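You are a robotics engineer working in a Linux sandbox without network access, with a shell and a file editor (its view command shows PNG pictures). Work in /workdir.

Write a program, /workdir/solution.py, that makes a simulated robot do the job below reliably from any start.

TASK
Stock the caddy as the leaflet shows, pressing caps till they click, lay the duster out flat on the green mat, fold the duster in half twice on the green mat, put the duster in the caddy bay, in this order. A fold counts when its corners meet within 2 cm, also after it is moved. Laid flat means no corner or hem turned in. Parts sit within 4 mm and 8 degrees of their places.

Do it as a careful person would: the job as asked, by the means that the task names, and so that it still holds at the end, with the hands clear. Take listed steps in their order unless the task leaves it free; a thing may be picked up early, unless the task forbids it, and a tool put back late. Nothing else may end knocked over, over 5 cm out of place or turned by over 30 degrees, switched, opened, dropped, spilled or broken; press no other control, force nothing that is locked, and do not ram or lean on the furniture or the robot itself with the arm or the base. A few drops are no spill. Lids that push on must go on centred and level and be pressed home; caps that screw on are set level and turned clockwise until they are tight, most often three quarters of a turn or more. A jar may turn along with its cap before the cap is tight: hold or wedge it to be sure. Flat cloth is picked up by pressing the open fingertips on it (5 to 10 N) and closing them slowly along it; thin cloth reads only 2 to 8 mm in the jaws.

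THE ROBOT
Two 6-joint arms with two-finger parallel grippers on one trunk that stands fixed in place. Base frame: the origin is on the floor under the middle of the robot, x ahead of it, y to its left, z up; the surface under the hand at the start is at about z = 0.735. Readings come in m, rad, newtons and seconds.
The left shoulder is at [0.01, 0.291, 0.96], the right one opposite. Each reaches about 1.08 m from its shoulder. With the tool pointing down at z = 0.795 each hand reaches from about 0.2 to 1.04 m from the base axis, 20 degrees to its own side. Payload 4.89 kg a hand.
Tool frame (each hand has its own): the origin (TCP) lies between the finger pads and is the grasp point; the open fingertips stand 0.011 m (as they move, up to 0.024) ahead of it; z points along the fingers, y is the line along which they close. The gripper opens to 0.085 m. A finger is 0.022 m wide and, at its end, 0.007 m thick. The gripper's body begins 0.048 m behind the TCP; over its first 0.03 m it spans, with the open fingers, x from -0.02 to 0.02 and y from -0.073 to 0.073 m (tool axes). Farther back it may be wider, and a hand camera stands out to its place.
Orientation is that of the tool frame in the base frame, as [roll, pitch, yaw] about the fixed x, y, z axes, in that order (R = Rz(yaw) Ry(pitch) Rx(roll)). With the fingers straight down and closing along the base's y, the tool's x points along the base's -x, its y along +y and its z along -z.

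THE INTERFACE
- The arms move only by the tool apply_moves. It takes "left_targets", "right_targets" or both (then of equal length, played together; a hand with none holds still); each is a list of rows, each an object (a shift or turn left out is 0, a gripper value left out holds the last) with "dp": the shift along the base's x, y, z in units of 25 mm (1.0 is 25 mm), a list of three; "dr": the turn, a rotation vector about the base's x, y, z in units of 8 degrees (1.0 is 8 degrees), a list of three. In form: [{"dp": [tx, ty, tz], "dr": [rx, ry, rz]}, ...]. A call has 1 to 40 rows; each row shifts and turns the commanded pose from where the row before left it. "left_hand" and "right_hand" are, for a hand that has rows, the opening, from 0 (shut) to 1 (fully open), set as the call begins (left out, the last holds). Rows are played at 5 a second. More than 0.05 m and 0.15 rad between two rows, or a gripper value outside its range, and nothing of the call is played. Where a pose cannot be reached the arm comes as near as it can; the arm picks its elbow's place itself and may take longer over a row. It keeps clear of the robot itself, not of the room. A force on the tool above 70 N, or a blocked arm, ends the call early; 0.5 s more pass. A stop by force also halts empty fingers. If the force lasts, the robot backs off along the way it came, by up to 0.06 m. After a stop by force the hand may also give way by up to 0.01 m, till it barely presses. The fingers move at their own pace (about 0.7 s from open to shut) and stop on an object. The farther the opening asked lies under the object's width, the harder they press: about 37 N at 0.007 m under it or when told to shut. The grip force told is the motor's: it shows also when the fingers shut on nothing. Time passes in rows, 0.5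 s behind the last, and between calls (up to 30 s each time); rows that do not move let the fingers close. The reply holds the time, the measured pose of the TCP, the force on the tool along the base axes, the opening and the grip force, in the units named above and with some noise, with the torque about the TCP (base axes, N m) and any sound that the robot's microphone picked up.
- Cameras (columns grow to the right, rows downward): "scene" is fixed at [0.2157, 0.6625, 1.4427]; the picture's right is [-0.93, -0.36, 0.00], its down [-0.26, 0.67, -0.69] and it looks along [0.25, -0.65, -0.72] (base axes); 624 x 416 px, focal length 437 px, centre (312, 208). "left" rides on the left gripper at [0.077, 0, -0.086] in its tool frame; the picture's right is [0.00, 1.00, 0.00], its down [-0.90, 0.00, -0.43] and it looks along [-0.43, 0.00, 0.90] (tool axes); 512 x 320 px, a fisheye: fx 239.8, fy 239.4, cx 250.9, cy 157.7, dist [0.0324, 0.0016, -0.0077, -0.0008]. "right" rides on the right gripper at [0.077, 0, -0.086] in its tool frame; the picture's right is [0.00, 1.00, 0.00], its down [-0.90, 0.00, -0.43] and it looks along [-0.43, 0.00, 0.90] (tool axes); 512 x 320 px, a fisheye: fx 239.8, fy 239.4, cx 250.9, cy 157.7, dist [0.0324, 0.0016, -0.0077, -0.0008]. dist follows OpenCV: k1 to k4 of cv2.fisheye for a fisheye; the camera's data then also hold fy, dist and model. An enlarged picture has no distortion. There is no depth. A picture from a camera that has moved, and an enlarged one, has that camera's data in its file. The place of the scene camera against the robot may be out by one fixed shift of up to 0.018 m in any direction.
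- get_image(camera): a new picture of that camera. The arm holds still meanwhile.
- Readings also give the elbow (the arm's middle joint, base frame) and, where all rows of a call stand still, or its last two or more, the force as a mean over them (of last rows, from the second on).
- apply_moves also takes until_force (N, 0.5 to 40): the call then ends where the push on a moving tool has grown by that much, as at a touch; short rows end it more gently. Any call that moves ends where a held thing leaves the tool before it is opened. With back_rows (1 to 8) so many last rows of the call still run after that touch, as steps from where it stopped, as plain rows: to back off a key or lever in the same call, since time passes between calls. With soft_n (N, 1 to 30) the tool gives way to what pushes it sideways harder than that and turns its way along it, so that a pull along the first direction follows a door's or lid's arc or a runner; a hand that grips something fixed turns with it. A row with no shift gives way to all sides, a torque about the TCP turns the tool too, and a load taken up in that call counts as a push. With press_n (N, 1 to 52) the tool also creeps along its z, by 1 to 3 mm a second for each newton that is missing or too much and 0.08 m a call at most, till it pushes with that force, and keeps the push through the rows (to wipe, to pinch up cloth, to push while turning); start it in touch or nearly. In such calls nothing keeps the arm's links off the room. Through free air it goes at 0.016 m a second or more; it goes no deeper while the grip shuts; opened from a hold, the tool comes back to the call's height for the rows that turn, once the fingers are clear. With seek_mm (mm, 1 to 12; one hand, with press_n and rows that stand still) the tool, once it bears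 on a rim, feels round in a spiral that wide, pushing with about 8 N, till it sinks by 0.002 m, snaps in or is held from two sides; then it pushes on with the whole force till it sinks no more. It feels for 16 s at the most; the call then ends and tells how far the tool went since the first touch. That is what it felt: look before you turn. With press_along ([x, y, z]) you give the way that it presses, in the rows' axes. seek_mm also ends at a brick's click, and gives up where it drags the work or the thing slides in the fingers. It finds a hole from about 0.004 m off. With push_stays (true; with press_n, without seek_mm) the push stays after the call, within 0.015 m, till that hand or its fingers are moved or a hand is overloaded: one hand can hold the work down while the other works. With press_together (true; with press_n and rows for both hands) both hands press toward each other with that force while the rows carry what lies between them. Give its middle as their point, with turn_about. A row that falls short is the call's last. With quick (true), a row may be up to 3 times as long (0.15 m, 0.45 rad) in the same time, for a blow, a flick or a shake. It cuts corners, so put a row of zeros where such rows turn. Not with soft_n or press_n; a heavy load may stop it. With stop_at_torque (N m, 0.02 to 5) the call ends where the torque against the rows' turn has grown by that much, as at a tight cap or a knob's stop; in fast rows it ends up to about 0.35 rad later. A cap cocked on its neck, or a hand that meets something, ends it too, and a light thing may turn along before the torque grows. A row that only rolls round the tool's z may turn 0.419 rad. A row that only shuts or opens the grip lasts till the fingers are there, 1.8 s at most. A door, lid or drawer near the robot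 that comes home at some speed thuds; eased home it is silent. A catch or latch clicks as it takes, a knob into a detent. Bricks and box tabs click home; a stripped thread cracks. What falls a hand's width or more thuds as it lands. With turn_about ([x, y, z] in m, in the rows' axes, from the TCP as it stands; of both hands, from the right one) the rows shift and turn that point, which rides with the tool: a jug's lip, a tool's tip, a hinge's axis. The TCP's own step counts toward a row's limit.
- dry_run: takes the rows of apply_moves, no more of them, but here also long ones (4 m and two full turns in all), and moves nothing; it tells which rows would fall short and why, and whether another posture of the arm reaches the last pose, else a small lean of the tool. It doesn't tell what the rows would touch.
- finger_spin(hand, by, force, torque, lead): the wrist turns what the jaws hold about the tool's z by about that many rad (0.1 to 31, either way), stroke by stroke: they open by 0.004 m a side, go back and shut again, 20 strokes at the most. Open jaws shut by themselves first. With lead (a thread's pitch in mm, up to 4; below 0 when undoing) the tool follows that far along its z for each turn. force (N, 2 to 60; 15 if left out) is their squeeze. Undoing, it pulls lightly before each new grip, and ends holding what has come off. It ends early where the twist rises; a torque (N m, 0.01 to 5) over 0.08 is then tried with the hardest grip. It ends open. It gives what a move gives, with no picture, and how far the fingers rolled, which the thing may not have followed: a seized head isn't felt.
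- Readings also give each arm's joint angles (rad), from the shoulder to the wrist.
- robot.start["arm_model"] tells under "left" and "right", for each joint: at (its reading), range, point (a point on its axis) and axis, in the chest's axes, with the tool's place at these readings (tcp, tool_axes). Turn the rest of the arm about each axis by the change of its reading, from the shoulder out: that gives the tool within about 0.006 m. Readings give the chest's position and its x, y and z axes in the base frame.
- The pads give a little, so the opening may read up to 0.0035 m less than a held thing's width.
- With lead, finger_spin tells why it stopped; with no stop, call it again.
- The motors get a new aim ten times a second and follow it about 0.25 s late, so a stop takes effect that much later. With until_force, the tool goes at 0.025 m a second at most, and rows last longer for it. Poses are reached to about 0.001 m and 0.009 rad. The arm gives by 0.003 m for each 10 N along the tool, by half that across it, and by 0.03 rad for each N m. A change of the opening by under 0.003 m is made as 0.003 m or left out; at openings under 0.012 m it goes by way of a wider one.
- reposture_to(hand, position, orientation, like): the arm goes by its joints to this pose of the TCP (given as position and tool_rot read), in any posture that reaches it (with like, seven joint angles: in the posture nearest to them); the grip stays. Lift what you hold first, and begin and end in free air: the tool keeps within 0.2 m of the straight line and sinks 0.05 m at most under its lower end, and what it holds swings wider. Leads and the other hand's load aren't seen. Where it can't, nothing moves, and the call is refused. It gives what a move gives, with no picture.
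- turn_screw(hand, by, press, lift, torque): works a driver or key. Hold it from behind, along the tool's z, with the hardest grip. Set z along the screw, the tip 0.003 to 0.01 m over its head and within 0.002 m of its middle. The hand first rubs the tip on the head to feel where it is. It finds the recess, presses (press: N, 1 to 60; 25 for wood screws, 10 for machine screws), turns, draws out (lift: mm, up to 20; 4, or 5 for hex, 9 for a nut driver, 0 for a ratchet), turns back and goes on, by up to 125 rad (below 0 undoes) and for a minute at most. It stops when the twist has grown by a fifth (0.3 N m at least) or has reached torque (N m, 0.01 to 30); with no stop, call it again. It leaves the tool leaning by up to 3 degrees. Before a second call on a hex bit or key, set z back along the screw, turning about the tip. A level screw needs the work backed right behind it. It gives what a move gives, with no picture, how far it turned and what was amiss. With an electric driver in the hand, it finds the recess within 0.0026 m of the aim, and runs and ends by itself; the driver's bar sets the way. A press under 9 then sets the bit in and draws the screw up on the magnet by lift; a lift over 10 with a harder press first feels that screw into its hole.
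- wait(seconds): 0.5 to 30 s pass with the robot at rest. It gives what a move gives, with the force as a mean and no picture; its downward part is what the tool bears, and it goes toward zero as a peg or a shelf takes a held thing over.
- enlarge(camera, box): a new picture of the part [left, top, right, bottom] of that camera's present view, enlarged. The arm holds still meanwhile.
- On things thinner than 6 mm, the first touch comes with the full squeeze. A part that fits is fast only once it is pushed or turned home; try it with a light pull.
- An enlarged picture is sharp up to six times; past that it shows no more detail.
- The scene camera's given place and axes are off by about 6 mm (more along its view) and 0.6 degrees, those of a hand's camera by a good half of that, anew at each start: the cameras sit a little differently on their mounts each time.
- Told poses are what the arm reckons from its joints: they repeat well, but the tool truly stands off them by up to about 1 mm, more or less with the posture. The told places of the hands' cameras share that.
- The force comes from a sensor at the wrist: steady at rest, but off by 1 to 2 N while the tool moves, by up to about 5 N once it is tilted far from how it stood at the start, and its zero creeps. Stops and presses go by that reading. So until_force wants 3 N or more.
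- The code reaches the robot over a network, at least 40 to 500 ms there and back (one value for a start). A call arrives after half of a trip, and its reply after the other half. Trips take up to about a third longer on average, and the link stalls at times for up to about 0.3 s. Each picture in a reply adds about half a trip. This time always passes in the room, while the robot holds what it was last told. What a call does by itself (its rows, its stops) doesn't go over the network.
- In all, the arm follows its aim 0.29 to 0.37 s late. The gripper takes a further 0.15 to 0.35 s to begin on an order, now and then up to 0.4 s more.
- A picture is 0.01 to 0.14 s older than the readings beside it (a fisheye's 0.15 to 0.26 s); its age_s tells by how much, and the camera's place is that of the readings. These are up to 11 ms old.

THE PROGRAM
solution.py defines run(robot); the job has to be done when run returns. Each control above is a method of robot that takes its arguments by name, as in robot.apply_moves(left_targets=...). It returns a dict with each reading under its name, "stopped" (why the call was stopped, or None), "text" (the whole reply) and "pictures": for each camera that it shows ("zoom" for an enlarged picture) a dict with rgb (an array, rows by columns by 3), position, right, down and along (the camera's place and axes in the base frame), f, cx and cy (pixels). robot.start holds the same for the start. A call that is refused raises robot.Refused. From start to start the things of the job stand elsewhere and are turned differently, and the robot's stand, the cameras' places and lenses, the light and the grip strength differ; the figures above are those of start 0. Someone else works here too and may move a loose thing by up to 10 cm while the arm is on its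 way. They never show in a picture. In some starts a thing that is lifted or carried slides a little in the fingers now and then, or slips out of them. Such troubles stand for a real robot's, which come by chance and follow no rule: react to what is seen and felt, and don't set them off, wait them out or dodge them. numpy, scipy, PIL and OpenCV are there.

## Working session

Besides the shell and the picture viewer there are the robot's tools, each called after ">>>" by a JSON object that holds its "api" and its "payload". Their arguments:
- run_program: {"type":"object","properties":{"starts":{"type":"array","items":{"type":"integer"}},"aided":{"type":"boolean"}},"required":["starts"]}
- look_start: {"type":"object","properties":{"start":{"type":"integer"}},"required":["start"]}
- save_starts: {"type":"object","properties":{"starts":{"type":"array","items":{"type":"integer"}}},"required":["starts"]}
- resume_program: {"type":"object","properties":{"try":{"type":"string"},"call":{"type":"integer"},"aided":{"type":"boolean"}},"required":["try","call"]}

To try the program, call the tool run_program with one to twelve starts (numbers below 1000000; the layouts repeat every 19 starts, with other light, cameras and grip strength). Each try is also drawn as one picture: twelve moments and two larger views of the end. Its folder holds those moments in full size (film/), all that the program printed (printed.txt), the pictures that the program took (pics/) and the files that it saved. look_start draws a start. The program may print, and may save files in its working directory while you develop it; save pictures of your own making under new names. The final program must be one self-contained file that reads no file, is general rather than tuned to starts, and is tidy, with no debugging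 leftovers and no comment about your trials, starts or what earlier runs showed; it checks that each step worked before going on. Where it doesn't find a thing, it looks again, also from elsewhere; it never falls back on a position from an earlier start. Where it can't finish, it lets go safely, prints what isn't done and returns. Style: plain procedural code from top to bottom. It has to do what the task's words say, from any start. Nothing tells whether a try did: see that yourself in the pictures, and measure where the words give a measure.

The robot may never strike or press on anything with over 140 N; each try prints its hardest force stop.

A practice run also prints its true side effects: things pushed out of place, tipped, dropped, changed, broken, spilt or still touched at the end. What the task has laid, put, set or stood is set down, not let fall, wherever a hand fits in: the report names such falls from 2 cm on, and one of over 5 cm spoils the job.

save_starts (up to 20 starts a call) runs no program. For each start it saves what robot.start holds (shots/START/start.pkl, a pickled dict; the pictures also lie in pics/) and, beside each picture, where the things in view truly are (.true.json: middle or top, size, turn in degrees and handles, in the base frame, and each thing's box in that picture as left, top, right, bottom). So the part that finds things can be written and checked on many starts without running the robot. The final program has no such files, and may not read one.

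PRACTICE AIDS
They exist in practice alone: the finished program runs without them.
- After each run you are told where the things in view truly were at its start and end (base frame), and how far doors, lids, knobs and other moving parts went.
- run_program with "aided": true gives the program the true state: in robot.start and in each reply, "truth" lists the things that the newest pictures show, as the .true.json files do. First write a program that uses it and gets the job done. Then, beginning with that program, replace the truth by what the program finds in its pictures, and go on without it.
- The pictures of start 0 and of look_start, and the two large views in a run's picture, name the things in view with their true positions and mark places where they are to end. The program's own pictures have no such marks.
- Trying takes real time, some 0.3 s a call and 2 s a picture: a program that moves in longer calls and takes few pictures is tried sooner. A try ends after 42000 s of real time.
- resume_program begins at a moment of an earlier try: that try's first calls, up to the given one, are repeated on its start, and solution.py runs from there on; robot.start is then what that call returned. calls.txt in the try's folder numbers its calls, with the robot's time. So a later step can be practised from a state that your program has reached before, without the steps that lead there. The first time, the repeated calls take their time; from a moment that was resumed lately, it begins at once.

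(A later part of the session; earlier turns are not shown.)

View /workdir/v/b.png

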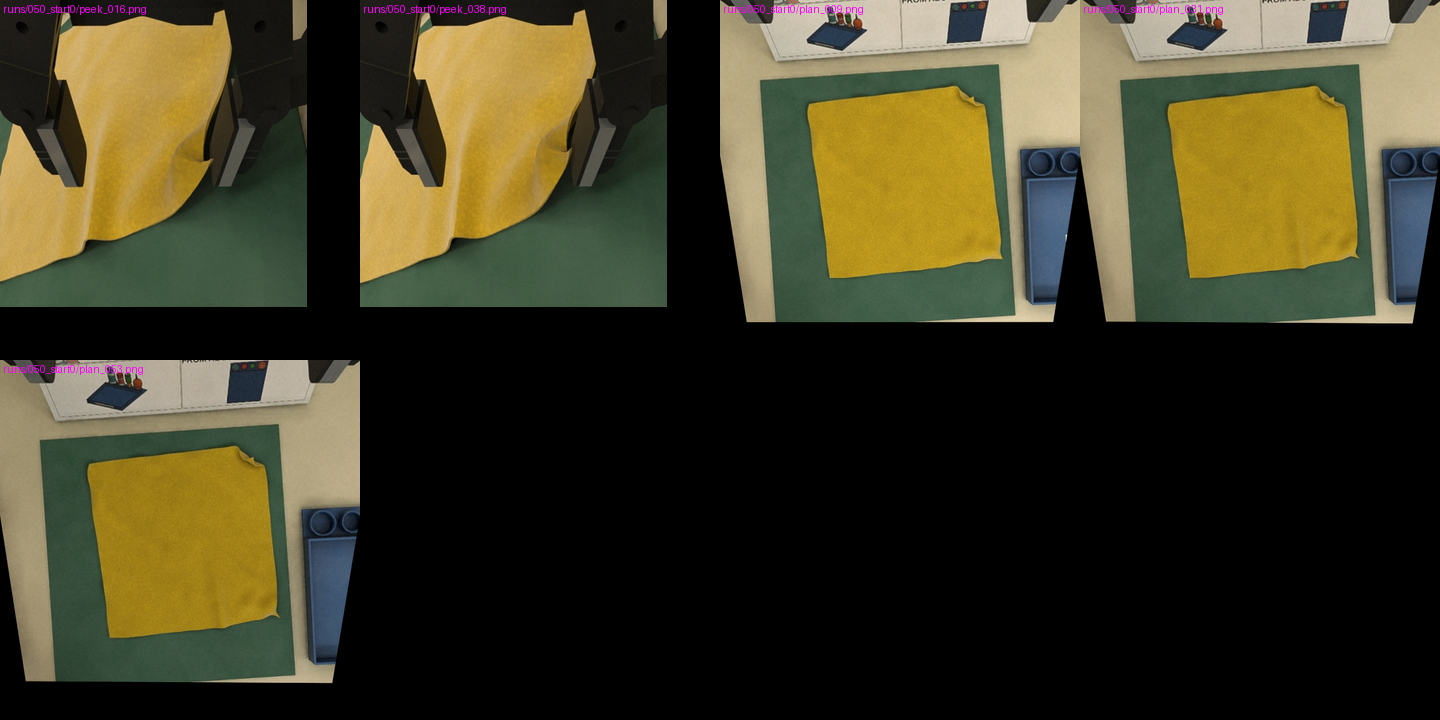

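```bash
cd /workdir && ls && wc -l src/*.py
```

```text
__pycache__
build.py
cal.py
colstat.py
crop.py
devlib.py
hv.py
lg.sh
log.txt
mont.py
mounts.pkl
mv.py
old
pics
prof.py
runs
shots
show.sh
solution.py
src
start0
t_find.py
truth.py
two.sh
v
vw.py
    64 src/dev_head.py
    30 src/m_data.py
    16 src/m_fold.py
    39 src/m_move.py
     1 src/m_none.py
    30 src/m_pics.py
    51 src/m_scoop.py
    51 src/m_scoop049.py
    10 src/m_spread.py
     8 src/m_stock.py
    48 src/m_tent.py
     9 src/m_x.py
   323 src/old_air.py
   351 src/p1_base.py
   609 src/p2_parts.py
   407 src/p3_cloth.py
   167 src/p4_fold.py
    14 src/p5_run.py
    22 src/x_head.py
  2250 total
```

```bash
cd /workdir && cat src/p1_base.py
```

```text
"""Stock the cleaning caddy, spread the duster, fold it twice and put it in the caddy bay.

A hand's pose is six numbers: the TCP (x, y, z), the yaw of the tool, and its lean, a level
vector that points where the fingers point and is as long as their angle from straight down.
"""
import cv2
import numpy as np
from scipy import ndimage
from scipy.optimize import least_squares
from scipy.spatial import ConvexHull
from scipy.spatial.transform import Rotation

TABLE = 0.735
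OPEN = 0.085
CLEAR = 0.93
UP = np.array([0.0, 0.0, 1.0])
SIDE = {"left": 1, "right": -1}
OTHER = {"left": "right", "right": "left"}
DOWN = np.diag([-1.0, 1.0, -1.0])
LENS = np.array([0.077, 0.0, -0.086])
LENS_AXES = np.array([[0.0, -0.903, -0.43], [1.0, 0.0, 0.0], [0.0, -0.43, 0.903]])

# Hue from and to, in degrees, and the least and most saturation.
PAINTS = {"red": (345, 17, 0.45, 2), "orange": (17, 30, 0.62, 2), "brown": (25, 41, 0.42, 0.75),
          "yellow": (38, 64, 0.55, 2), "green": (78, 122, 0.40, 2), "mat": (112, 160, 0.17, 0.45),
          "teal": (160, 198, 0.25, 2), "blue": (198, 240, 0.20, 2)}

bot = {}


# ---------------------------------------------------------------- geometry

def heading(angle):
    return np.array([np.cos(angle), np.sin(angle), 0.0])


def bearing(vector):
    return np.arctan2(vector[1], vector[0])


def spin(angle):
    return Rotation.from_rotvec([0.0, 0.0, angle]).as_matrix()


def wrap(angle, period=2 * np.pi):
    return (angle + period / 2) % period - period / 2


def length(vector):
    return np.linalg.norm(vector, axis=-1)


def unit(vector):
    return vector / (length(vector)[..., None] + 1e-12)


def at_height(point, z):
    return np.array([point[0], point[1], z])


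def pose(point, yaw=0.0, lean=0.0, toward=None):
    """The fingers lean toward the bearing given, or else away from the hand's camera."""
    way = heading(yaw if toward is None else toward)
    return np.array([*point, yaw, lean * way[0], lean * way[1]])


def shifted(start, shift):
    return start + np.array([*shift, 0.0, 0.0, 0.0])


def raised(where, z):
    return np.array([where[0], where[1], z, *where[3:]])


def tool_axes(where):
    return Rotation.from_rotvec([where[5], -where[4], 0.0]).as_matrix() @ spin(where[3]) @ DOWN


def pose_from(point, axes, near):
    """The pose with these tool axes, its yaw counted so as to lie near the one given."""
    lean = unit(axes[:2, 2]) * np.arccos(np.clip(-axes[2, 2], -1, 1))
    twist = Rotation.from_rotvec([lean[1], -lean[0], 0.0]).as_matrix().T @ axes @ DOWN
    return np.array([*point, near + wrap(bearing(twist[:, 0]) - near), *lean])


def carried(where, point, goal, turn):
    """The pose at which a point that rides with the tool is at the goal, after a turn by that rotation vector."""
    turning = Rotation.from_rotvec(turn).as_matrix()
    return pose_from(goal + turning @ (where[:3] - point), turning @ tool_axes(where), where[3] + turn[2])


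def fingertips(where):
    return where[:3] + 0.024 * tool_axes(where)[:, 2]


def on_tips(point, yaw, lean):
    """The pose at which the shut fingertips are at the point."""
    where = np.array([0.0, 0.0, 0.0, yaw, lean[0], lean[1]])
    return shifted(where, point - fingertips(where))


# ---------------------------------------------------------------- readings and moves

def here(hand):
    now = bot["now"]
    axes = Rotation.from_euler("xyz", now[hand + "_tool_rot"]).as_matrix()
    joints = now[hand + "_joint angles"]
    return pose_from(now[hand + "_position"], axes, SIDE[hand] * (joints[6] - joints[0]))


def gap(hand):
    return bot["now"][hand + "_gripper_width"]


def force(hand):
    return np.array(bot["now"][hand + "_force"])


def easy_yaw(hand, point):
    """The yaw at which the wrist stands in the middle of its range."""
    reach = point[:2] - shoulder(hand)[:2]
    return bearing(reach) + SIDE[hand] * np.arcsin(min(1.0, 0.13 / length(reach)))


def rows_through(start, path):
    rows = []
    for before, after in zip([start, *path], path):
        turn = Rotation.from_matrix(tool_axes(after) @ tool_axes(before).T).as_rotvec()
        rows.append({"dp": ((after[:3] - before[:3]) / 0.025).tolist(),
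                     "dr": (turn / np.radians(8)).tolist()})
    return rows


def play(paths, jaws=None, **options):
    """Run the hands through lists of poses; returns why they were stopped, or None."""
    rows = {hand: rows_through(here(hand), path) for hand, path in paths.items()}
    for hand, opening in (jaws or {}).items():
        options[hand + "_hand"] = float(np.clip(opening / OPEN, 0, 1))
    count = len(next(iter(rows.values())))
    calls = -(-count // 40)
    for k in range(calls):
        part = slice(k * count // calls, (k + 1) * count // calls)
        targets = {hand + "_targets": rows[hand][part] for hand in rows}
        bot["now"] = bot["robot"].apply_moves(**targets, **options)
        bot["clicks"] += sum(line.startswith("heard") and ("snap" in line or "click" in line)
                             for line in bot["now"]["text"].splitlines())
        stopped = bot["now"]["stopped"]
        if stopped and ("passed its limit" in stopped or "blocked" in stopped):
            raise RuntimeError("an arm ran into something")
        if stopped:
            return stopped
    return None


def line(starts, goals, step=0.045, turn=0.13, ease=0.0):
    """Straight paths of equal length; ease, up to 1, softens their start and end."""
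    need = max(max(length(goals[h][:3] - starts[h][:3]) / step,
                   (abs(goals[h][3] - starts[h][3]) + length(goals[h][4:] - starts[h][4:])) / turn)
               for h in goals)
    count = max(1, int(np.ceil(need * (1 + ease))))
    share = np.arange(1, count + 1) / count
    share = share - ease * np.sin(2 * np.pi * share) / (2 * np.pi)
    return {h: [starts[h] + s * (goals[h] - starts[h]) for s in share] for h in goals}


def route(stops, **pace):
    """One path through several sets of goals."""
    starts = {hand: here(hand) for hand in stops[0]}
    paths = {hand: [] for hand in starts}
    for goals in stops:
        for hand, part in line(starts, goals, **pace).items():
            paths[hand] += part
        starts = goals
    return paths


def move(*stops, jaws=None, **pace):
    """Go through the goals; False if something left the fingers on the way."""
    if play(route(stops, **pace), jaws):
        return False
    for _ in range(2):
        if max(length(here(hand)[:3] - goal[:3]) for hand, goal in stops[-1].items()) < 0.015:
            return True
        play(route(stops[-1:], step=0.02))
    raise RuntimeError("a hand can't get to where it is needed")


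def short_hands(*stops):
    paths = route(stops, step=0.25, turn=0.6)
    targets = {hand + "_targets": rows_through(here(hand), paths[hand]) for hand in paths}
    text = bot["robot"].dry_run(**targets)["text"]
    if "every row is in reach" in text:
        return []
    return [hand for hand in paths if hand + " hand would" in text] or list(paths)


def reachable(*stops):
    return not short_hands(*stops)


def shoulder(hand):
    return np.array([0.06, 0.42 * SIDE[hand], 0.96])


def eased(hand, where, level_pads):
    """The pose leaning a little more, so that a far wrist comes nearer and one at the body moves off."""
    wrist = where[:3] - 0.26 * tool_axes(where)[:, 2]
    change = np.zeros(3)
    if length(wrist - shoulder(hand)) > 0.80:
        change = unit(at_height(wrist - shoulder(hand), 0.0))
    elif wrist[0] < 0.36:
        change = heading(np.pi)
    if level_pads:
        change = heading(where[3]) * np.sign(change @ heading(where[3]))
    return on_tips(fingertips(where), where[3], where[4:] + 0.1 * change[:2])


def within_reach(*stops, level_pads=False):
    """The goals, with the hands leaning as they must to get there; None if no lean will do."""
    for _ in range(5 if level_pads else 9):
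        short = short_hands(*stops)
        if not short:
            return stops
        stops = [{hand: eased(hand, where, level_pads) if hand in short else where for hand, where in goals.items()}
                 for goals in stops]
    return None


def stay(hands, rows=2, jaws=None, **options):
    return play({hand: [here(hand)] * rows for hand in hands}, jaws, **options)


def set_jaws(jaws):
    stay(list(jaws), 2, jaws)


def feel(goals, newtons, step=0.005):
    """Creep toward the goals; True if something was met on the way."""
    return play(route([goals], step=step), until_force=newtons) is not None


def parked(hand):
    return pose([0.46, 0.50 * SIDE[hand] + 0.08, 1.10])


def park(*hands):
    """Rise clear of everything on the table, then go aside."""
    lifted = {hand: here(hand) for hand in hands}
    for where in lifted.values():
        where[2] = max(where[2], 0.95)
    move(lifted, {hand: parked(hand) for hand in hands})


# ---------------------------------------------------------------- cameras

def corrected(view, mount):
    """The view with its camera shifted and turned by mount, in the tool's axes."""
    told = np.array([view["right"], view["down"], view["along"]]).T
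    return dict(view, origin=view["position"] + view["tool"] @ mount[:3],
                axes=Rotation.from_rotvec(view["tool"] @ mount[3:]).as_matrix() @ told)


def project(view, points):
    x, y, z = np.moveaxis((points - view["origin"]) @ view["axes"], -1, 0)
    if view.get("model") != "fisheye":
        z = np.maximum(z, 1e-4)
        return np.stack([view["cx"] + view["f"] * x / z, view["cy"] + view["f"] * y / z], -1)
    off = np.hypot(x, y) + 1e-12
    angle = np.arctan2(off, z)
    scale = angle * np.polyval([*view["dist"][::-1], 1.0], angle ** 2) / off
    return np.stack([view["cx"] + view["f"] * x * scale, view["cy"] + view["fy"] * y * scale], -1)


def look(hand, point, size):
    """An enlarged picture of a field of that size round the point."""
    where = here(hand)
    axes = tool_axes(where)
    lens = dict(bot["lens"][hand], origin=where[:3] + axes @ LENS, axes=axes @ LENS_AXES)
    half = min(158.0, lens["f"] * np.arctan(size / 2 / length(point - lens["origin"])))
    u, v = np.clip(project(lens, point), half, np.array([512, 320]) - half)
    box = [float(edge) for edge in (u - half, v - half, u + half, v + half)]
    picture = bot["robot"].enlarge(camera=hand, box=box)["pictures"]["zoom"]
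    view = dict(picture, tool=axes, size=size, colour=picture["rgb"].astype(np.float32) * bot["balance"][hand])
    log_view(view)
    return corrected(view, bot["mount"][hand])


def viewpoint(point, distance, yaw=0.0, slant=0.0, toward=None):
    """The pose from which the camera sees the point clear of the fingers, at that slant from above."""
    where = pose([0.0, 0.0, 0.0], yaw, slant, toward)
    where[4:] -= 0.15 * heading(yaw)[:2]
    where[:3] = point - tool_axes(where) @ (LENS + distance * np.array([-np.sin(0.15), 0.0, np.cos(0.15)]))
    return where


def go_and_face(hand, point, distance, yaw=0.0, slant=0.0, toward=None):
    """Rise, and go to that viewpoint or one like it that is in reach."""
    risen = raised(here(hand), max(CLEAR, here(hand)[2]))
    goals = [viewpoint(point, distance, yaw + turn, slant * share, toward)
             for share in (1.0, 0.6) for turn in (0.0, 0.7, -0.7, 1.4, -1.4)]
    goals += [viewpoint(point, distance, yaw, slant + more) for more in (0.3, 0.6)]
    goal = next((goal for goal in goals if reachable({hand: risen}, {hand: goal})), None)
    if goal is not None:
        move({hand: risen}, {hand: goal})
        stay([hand], 1)


def look_from(hand, point, distance, yaw=0.0, slant=0.0, toward=None, field=0.74):
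    """A picture from that viewpoint; field is its size as a share of the distance."""
    go_and_face(hand, point, distance, yaw, slant, toward)
    return look(hand, point, field * distance)


def sample(image, pixels):
    pixels = pixels.astype(np.float32)
    return cv2.remap(image, pixels[..., 0], pixels[..., 1], cv2.INTER_LINEAR)


def plan_view(view, centre, half, z, cell=0.001):
    """The picture laid out on a level plane: its colours, and the place of each cell."""
    steps = np.arange(half, -half, -cell)
    x, y = np.meshgrid(centre[0] + steps, centre[1] + steps, indexing="ij")
    places = np.stack([x, y, np.full_like(x, z)], -1)
    return sample(view["colour"], project(view, places)), places


def tint(colour):
    """Hue in degrees, saturation from 0 to 1, and brightness."""
    soft = cv2.GaussianBlur(colour, (3, 3), 0)
    return np.moveaxis(cv2.cvtColor(soft, cv2.COLOR_RGB2HSV), -1, 0)


def paint(colour, name):
    hue, saturation, brightness = tint(colour)
    if name == "black":
        return brightness < 0.3 * np.percentile(brightness, 90)
    hue_from, hue_to, least, most = PAINTS[name]
    return ((hue - hue_from) % 360 < (hue_to - hue_from) % 360) & (least < saturation) & (saturation < most) & (brightness > 20)


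def largest(mask):
    labels, count = ndimage.label(mask)
    if count == 0:
        return mask
    return labels == 1 + np.argmax(np.bincount(labels.ravel())[1:])


def on_level(view, pixel, z):
    """Where the line of sight through a pixel meets that height."""
    ray = view["axes"] @ [pixel[0] - view["cx"], pixel[1] - view["cy"], view["f"]]
    return view["origin"] + ray * (z - view["origin"][2]) / min(ray[2], -1e-6)
```

```bash
cd /workdir && sed -n 1,330p src/p2_parts.py
```

```text
# ---------------------------------------------------------------- shapes of the rigid things

def turned(*pieces):
    """A round thing as convex pieces, each given by its paint and its (height, radius) steps in mm."""
    circle = np.array([heading(k * np.pi / 12) for k in range(24)])
    return [(name, np.vstack([r * circle + z * UP for z, r in steps]) / 1000) for name, *steps in pieces]


def block(xs, ys, zs):
    return np.array([[x, y, z] for x in xs for y in ys for z in zs]) / 1000


# lead: how far it slides into its place. grip and waist: where to hold it standing and lying.
PARTS = {
    "bottle": dict(socket=0, lead=0.014, grip=0.058, waist=0.040, width=0.034, shape=turned(
        (None, (0, 17), (22, 17)), ("teal", (22, 17), (60, 17)), (None, (60, 17), (68, 17), (72.5, 13)),
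        ("black", (72.5, 6.5), (82, 6.3), (88, 5)))),
    "bottle cap": dict(socket=0, lead=0.016, onto="bottle", seat=0.0725, grip=0.028, waist=0.0125, width=0.027, shape=turned(
        ("teal", (0, 13.3), (21.5, 13.3), (25, 11.5)))),
    "tube": dict(socket=1, lead=0.014, grip=0.055, waist=0.033, width=0.028, shape=turned(
        (None, (0, 14), (23, 14)), ("red", (23, 14), (50, 14)), (None, (50, 14), (57, 14)),
        (None, (57, 11.5), (64, 11.5), (70, 9)))),
    "tube cap": dict(socket=1, lead=0.013, onto="tube", seat=0.057, grip=0.027, waist=0.010, width=0.031, shape=turned(
        ("red", (0, 15.4), (18.5, 15.4), (20, 14.5)))),
    "brush": dict(socket=2, lead=0.014, grip=0.071, waist=0.024, width=0.021, shape=turned(
        ("brown", (0, 11), (39, 11)), ("brown", (39, 11), (42, 14), (45, 14)), (None, (45, 10.3), (56.5, 10.3)),
        ("black", (56.5, 10.2), (70, 10.2), (79, 9.3)))),
    "brush cap": dict(socket=2, lead=0.035, onto="brush", seat=0.045, grip=0.036, waist=0.020, width=0.028, shape=turned(
        ("green", (0, 14), (37.5, 14), (40, 12.5)))),
    "blower": dict(socket=3, lead=0.014, grip=0.061, waist=0.046, width=0.042, shape=turned(
        ("orange", (0, 13.3), (18, 13.3)),
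        ("orange", (18, 13.3), (27, 18.5), (37, 21), (46, 21.5), (56, 19.8), (66, 15), (72.5, 4.5)),
        ("black", (72.5, 4.3), (104, 2)))),
}

# The caddy's own axes start under the middle of the bay, with x toward the sockets.
SOCKETS = np.array([[125.7, 74.0, 6.0], [125.7, 26.0, 6.0], [125.7, -18.2, 6.0], [125.7, -68.3, 6.0]]) / 1000
CADDY = [("blue", block((-101, 101), (-101, 101), (0, 24.8))), ("blue", block((101, 150), (-101, 101), (0, 5))),
         *[("blue", turned((None, (0, radius), (14, radius)))[0][1] + socket)
           for socket, radius in zip(SOCKETS, (21, 18, 15, 17.5))]]

# Ways in which a fit may shift and turn a thing.
SHIFT_X, SHIFT_Y, SHIFT_Z, TURN_X, TURN_Y, TURN_Z = np.eye(6)


# ---------------------------------------------------------------- fitting shapes to pictures

def thing(shape, place, axes):
    return {"shape": shape, "place": np.array(place, float), "axes": axes}


def nudged(item, change):
    return thing(item["shape"], item["place"] + change[:3], Rotation.from_rotvec(change[3:]).as_matrix() @ item["axes"])


def point_of(item, own):
    return item["place"] + own @ item["axes"].T


def paints_of(item):
    return sorted({name for name, _ in item["shape"] if name})


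def mask_of(view, name):
    """Where the picture shows that paint; the lettering on the labels is filled in."""
    if name not in view:
        view[name] = paint(view["colour"], name)
        if name in ("teal", "red"):
            across = 1 + 2 * round(0.0012 * len(view[name]) / view["size"])
            brush = cv2.getStructuringElement(cv2.MORPH_ELLIPSE, (across, across))
            view[name] = cv2.morphologyEx(view[name].astype(np.uint8), cv2.MORPH_CLOSE, brush) > 0
    return view[name]


def beyond(view, item, name, pixels):
    """How far, in mm, each pixel lies outside what the thing would show of that paint."""
    eye = (view["origin"] - item["place"]) @ item["axes"][:, 2]
    outside = np.full(len(pixels), 1e3)
    for own_name, points in sorted(item["shape"], key=lambda piece: -abs(piece[1][:, 2].mean() - eye)):
        sides = ConvexHull(project(view, point_of(item, points))).equations
        off = (pixels @ sides[:, :2].T + sides[:, 2]).max(1)
        outside = np.minimum(outside, off) if own_name == name else np.maximum(outside, -off)
    depth = (point_of(item, item["shape"][-1][1].mean(0) / 2) - view["origin"]) @ view["axes"][:, 2]
    return outside * 1000 * depth / view["f"]


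def borders(view, item, within):
    """For each of the thing's paints, the pixels on that paint's border close to where it is expected."""
    found = []
    for name in paints_of(item):
        mask = mask_of(view, name)
        border = ndimage.binary_dilation(mask) & ~ndimage.binary_erosion(mask, border_value=1)
        pixels = np.argwhere(border)[:, ::-1].astype(float)
        pixels = pixels[np.abs(beyond(view, item, name, pixels)) < within]
        found.append((name, pixels[::1 + len(pixels) // 300]))
    return found


def fit(views, item, freedoms, reach=8.0):
    """Move the thing, in the ways that it is free to, until its outlines lie on those in the pictures."""
    ways = np.array(freedoms) * [1e-3, 1e-3, 1e-3, 0.02, 0.02, 0.02]
    for within in (reach, reach / 2.5, reach / 6):
        seen = [(view, *border) for view in views for border in borders(view, item, within)]

        def misses(amounts):
            moved = nudged(item, amounts @ ways)
            return np.concatenate([0.05 * amounts, *(beyond(view, moved, name, pixels) for view, name, pixels in seen)])

        best = least_squares(misses, np.zeros(len(ways)), loss="cauchy", f_scale=within / 4, max_nfev=12)
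        item = nudged(item, best.x @ ways)
    return item


def pixels_round(view, item):
    corners = project(view, point_of(item, np.vstack([points for _, points in item["shape"]])))
    low, high = corners.min(0), corners.max(0)
    return np.stack(np.meshgrid(*np.linspace(1.2 * low - 0.2 * high, 1.2 * high - 0.2 * low, 48).T), -1).reshape(-1, 2)


def likeness(views, item):
    """From 0 to 1, how well the pictures show the thing at that place."""
    common = either = 0
    for view in views:
        pixels = pixels_round(view, item)
        for name in paints_of(item):
            painted = sample(mask_of(view, name).astype(np.uint8), pixels[None])[0] > 0
            off = beyond(view, item, name, pixels)
            common += (painted & (off < 0)).sum()
            either += ((off < 0) | (painted & (off < 5))).sum()
    return common / max(either, 1)


def floor_at(point):
    """The height of the table, or of the bay's floor if the point is over it."""
    caddy = bot["caddy"]
    own = (point - caddy["place"]) @ caddy["axes"]
    return caddy["place"][2] + 0.006 if np.abs(own[:2]).max() < 0.096 else TABLE


def lying_axes(way):
    return np.array([-UP, heading(way + np.pi / 2), heading(way)]).T


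def lies(item):
    return abs(item["axes"][2, 2]) < 0.7


def middle_of(item):
    return point_of(item, item["shape"][-1][1][:, 2].max() / 2 * UP)


def refit(views, item, reach=8.0):
    """The part fitted anew where it rests, with its likeness."""
    item = fit(views, item, [SHIFT_X, SHIFT_Y, TURN_Z] if lies(item) else [SHIFT_X, SHIFT_Y], reach)
    return dict(item, likeness=likeness(views, item))


def centred_on(view, item, name, pixel):
    """The thing slid along the table until what it shows of that paint is centred on the pixel."""
    pixels = pixels_round(view, item)
    shown = pixels[beyond(view, item, name, pixels) < 0.5]
    if len(shown) == 0:
        return item
    z = middle_of(item)[2]
    return dict(item, place=item["place"] + on_level(view, pixel, z) - on_level(view, shown.mean(0), z))


def sightings(views, name):
    """Every patch of the part's paint in the first view, taken as that part standing and as that part lying."""
    view, shape = views[0], PARTS[name]["shape"]
    main = next(paint_name for paint_name, _ in shape if paint_name)
    height, radius = shape[-1][1][:, 2].max(), max(points[:, 0].max() for _, points in shape)
    labels, count = ndimage.label(ndimage.binary_closing(mask_of(view, main), iterations=3))
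    found = []
    for k in range(1, count + 1):
        pixels = np.argwhere(labels == k)[:, ::-1]
        spot = on_level(view, pixels.mean(0), TABLE + height / 2)
        if not 0.6e-4 < len(pixels) * (length(spot - view["origin"]) / view["f"]) ** 2 < 35e-4:
            continue
        foot = at_height(spot, floor_at(spot))
        guesses = [thing(shape, foot + radius * UP - height / 2 * heading(way), lying_axes(way))
                   for way in np.arange(12) * np.pi / 6]
        upright, *fallen = [centred_on(view, item, main, pixels.mean(0)) for item in [thing(shape, foot, np.eye(3)), *guesses]]
        found += [refit(views, upright), refit(views, max(fallen, key=lambda item: likeness(views, item)))]
    return found


# ---------------------------------------------------------------- finding the caddy and the parts

def locate_caddy(hand):
    """Look for the caddy from high up; its lettering tells which end is the bay."""
    for x, y in ((0.48, -0.05), (0.50, -0.25), (0.50, 0.15), (0.65, -0.10)):
        spot = np.array([x, y, TABLE])
        colour, places = plan_view(look_from(hand, spot, 0.55, 0.0, 0.15, field=1.5), spot, 0.33, TABLE + 0.015, 0.003)
        blue = largest(ndimage.binary_opening(paint(colour, "blue"), iterations=2))
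        if blue.sum() < 1000:
            continue
        spot = places[blue].mean(0)
        view = look_from(hand, spot, 0.48, easy_yaw(hand, spot), 0.1)
        colour, places = plan_view(view, spot, 0.22, TABLE + 0.02, 0.002)
        blue = largest(ndimage.binary_opening(paint(colour, "blue"), iterations=2))
        if blue.sum() < 5000:
            continue
        centre, sides, angle = cv2.minAreaRect((places[blue][:, :2] * 1000).astype(np.float32))
        way = np.radians(angle) + (np.pi / 2 if sides[1] > sides[0] else 0.0)
        ends = [thing(CADDY, at_height(np.array(centre) / 1000, TABLE + 0.001) - 0.0245 * heading(w), spin(w))
                for w in (way, way + np.pi)]
        letters = np.array([[[u, v, 0.006] for u in np.arange(-0.01, 0.01, 0.001) for v in np.arange(-0.03, 0.03, 0.001)]])
        caddy = min(ends, key=lambda end: sample(mask_of(view, "blue").astype(np.uint8),
                                                 project(view, point_of(end, letters))).sum())
        caddy = fit([view], caddy, [SHIFT_X, SHIFT_Y, TURN_Z], 16.0)
        log("caddy", caddy["place"].round(4), likeness([view], caddy))
        if likeness([view], caddy) > 0.75:
            bot["caddy"] = caddy
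            return view
    raise RuntimeError("the caddy is not to be seen")


def calibrate(hand):
    """Find the camera's colour cast, and how it sits on the hand, from several looks at the caddy."""
    views = [locate_caddy(hand)]
    blue = np.median(views[0]["colour"][mask_of(views[0], "blue")], axis=0)
    bot["balance"][hand] = (np.array([0.737, 1.0, 1.328]) * blue[1] / blue).astype(np.float32)
    caddy = bot["caddy"]
    for swing, aside in ((-1.4, 0.06), (-0.4, -0.07), (0.4, 0.07), (1.4, -0.06)):
        yaw = easy_yaw(hand, caddy["place"]) + swing
        spot = point_of(caddy, np.array([0.025, 0.0, 0.0])) + aside * heading(yaw + np.pi / 2) - 0.03 * heading(yaw)
        views.append(look_from(hand, spot, 0.30, yaw, 0.25, field=1.5))
    spread = np.array([0.003] * 3 + [0.006] * 3 + [0.02, 0.02, 0.0, 0.008, 0.008, 0.2])
    change = np.zeros(12)
    for within in (14.0, 5.0, 2.0):
        seen = [borders(corrected(view, change[:6]), nudged(caddy, change[6:]), within)[0][1] for view in views]

        def misses(amounts):
            moved = nudged(caddy, (amounts * spread)[6:])
            return np.concatenate([0.3 * amounts, *(beyond(corrected(view, (amounts * spread)[:6]), moved, "blue", pixels)
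                                                    for view, pixels in zip(views, seen))])

        best = least_squares(misses, change / np.maximum(spread, 1e-9), loss="cauchy", f_scale=within / 4, max_nfev=15)
        change = best.x * spread
    log("calibrated", hand, (change * 1000).round(1), np.median(np.abs(best.fun)).round(2))
    bot["mount"][hand], bot["caddy"] = change[:6], nudged(caddy, change[6:])


def track_caddy():
    """Look at the caddy and fit it anew; False if the picture's blue does not keep to its outline."""
    view = look("right", bot["caddy"]["place"], 0.40)
    caddy = fit([view], bot["caddy"], [SHIFT_X, SHIFT_Y, TURN_Z], 10.0)
    pixels = np.argwhere(largest(mask_of(view, "blue")))[::17, ::-1].astype(float)
    if len(pixels) < 200:
        return False
    off = beyond(view, caddy, "blue", pixels)
    log("track", ((caddy["place"] - bot["caddy"]["place"]) * 1000).round(1), (off > 2).mean().round(3), (np.abs(off) < 2).mean().round(3))
    if (off > 2).mean() > 0.015 or (np.abs(off) < 2).mean() < 0.01:
        return False
    bot["caddy"] = caddy
    return True


def socket_point(name, height=0.0):
    return point_of(bot["caddy"], SOCKETS[PARTS[name]["socket"]] + height * UP)


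def inspect(name, spot):
    """Look at a spot from aslant and from above; the part if it is there, and the view from above."""
    yaw = easy_yaw("right", spot)
    views = [look_from("right", spot, 0.30, yaw, 0.5, field=0.5), look_from("right", spot, 0.33, yaw)]
    rivals = [other for other in PARTS if PARTS[other]["socket"] == PARTS[name]["socket"] and other not in bot["stocked"]]
    found = [(item["likeness"] - 0.02 * lies(item), other, item) for other in rivals for item in sightings(views, other)
             if length((middle_of(item) - spot)[:2]) < 0.035]
    log("inspect", name, [(other, lies(item), round(merit, 2)) for merit, other, item in found])
    merit, other, item = max(found, key=lambda entry: entry[0], default=(0.0, None, None))
    return (item, views[1]) if other == name and merit > 0.5 else None


def find(name, guess=None):
    """Find a loose part: at the guess, then in the pictures at hand, then in new ones from all round."""
    found = guess is not None and inspect(name, guess)
    if found:
        return found
    lookouts = [(0.55, -0.30, 0.3), (0.38, -0.16, 1.2), (0.72, -0.16, 0.6), (0.72, -0.46, 0.0), (0.38, -0.46, -0.9),
                (0.55, -0.30, -1.2), (0.52, 0.05, 0.9), (0.35, -0.30, 2.0), (0.78, -0.30, 0.3), (0.55, -0.62, -0.5),
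                (0.52, 0.25, 1.0), (0.55, -0.10, 2.0)]
    views, tried = list(bot["survey"]), []
    for lookout in [None, *lookouts]:
        if lookout:
            views = [look_from("right", np.array([*lookout[:2], 0.76]), 0.50, lookout[2], 0.55, field=0.85)]
            bot["survey"] = bot["survey"][-5:] + views
        seen = [(item["likeness"] * (0.55 if lies(item) and name != "brush cap" else 1.0), middle_of(item))
                for view in views for item in sightings([view], name)]
        for merit, spot in sorted(seen, key=lambda entry: -entry[0]):
            taken = tried + [socket_point(other, 0.04) for other in bot["stocked"]]
            if merit < 0.35 or any(length((spot - other)[:2]) < 0.025 for other in taken):
                continue
            tried.append(spot)
            found = spot[0] > 0.15 and length(spot[:2] - [0.06, -0.42]) < 0.92 and inspect(name, spot)
            if found:
                return found
    raise RuntimeError(f"the {name} is not to be found")


def clutter(view, centre, item=None):
    """A blurred plan of what stands round the centre, leaving out the given part."""
    colour, places = plan_view(view, centre, 0.42, TABLE + 0.01, 0.003)
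    _, saturation, brightness = tint(colour)
    level = np.log(brightness + 10)
    edges = ndimage.maximum_filter(level, 3) - ndimage.minimum_filter(level, 3) > 0.25
    mat = ndimage.binary_dilation(paint(colour, "mat"), iterations=2)
    seen = ndimage.binary_erosion(brightness > 0, iterations=3)
    busy = (edges | (saturation > 0.45) | paint(colour, "blue") | paint(colour, "black")) & ~mat & seen
    if item:
        whole = dict(item, shape=[("any", points) for _, points in item["shape"]])
        busy &= beyond(view, whole, "any", project(view, places).reshape(-1, 2)).reshape(busy.shape) > 7
    log_picture("clutter", colour * (1 - 0.6 * busy[..., None]))
    return ndimage.gaussian_filter(busy + 0.2 * ~seen, 2.5), places[0, 0]


# The gripper's knuckles, body and camera, in the tool's axes.
HAND = np.vstack([block((-20, 0, 20), range(-70, 71, 14), (-48, -70)), block(range(40, 101, 15), (-22, 0, 22), (-66, -95)),
                  block(range(-40, 41, 20), range(-40, 41, 20), range(-95, -230, -25))])


def crowding(plan, where, opening):
    """How much of the clutter lies under the low parts of a hand at that pose."""
    busy, corner = plan
    reach = opening * 500
    fingers = block((-11, 0, 11), (-reach - 10, -reach, reach, reach + 10), (20, 0, -20))
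    points = where[:3] + np.vstack([fingers, HAND]) @ tool_axes(where).T
    lowness = np.clip((TABLE + 0.13 - points[:, 2]) / 0.1, 0, 1) ** 2 + 0.1 * (points[:, 2] < TABLE + 0.125)
    return lowness @ ndimage.map_coordinates(busy, ((corner - points)[:, :2] / 0.003).T, order=1, cval=0.2)
```

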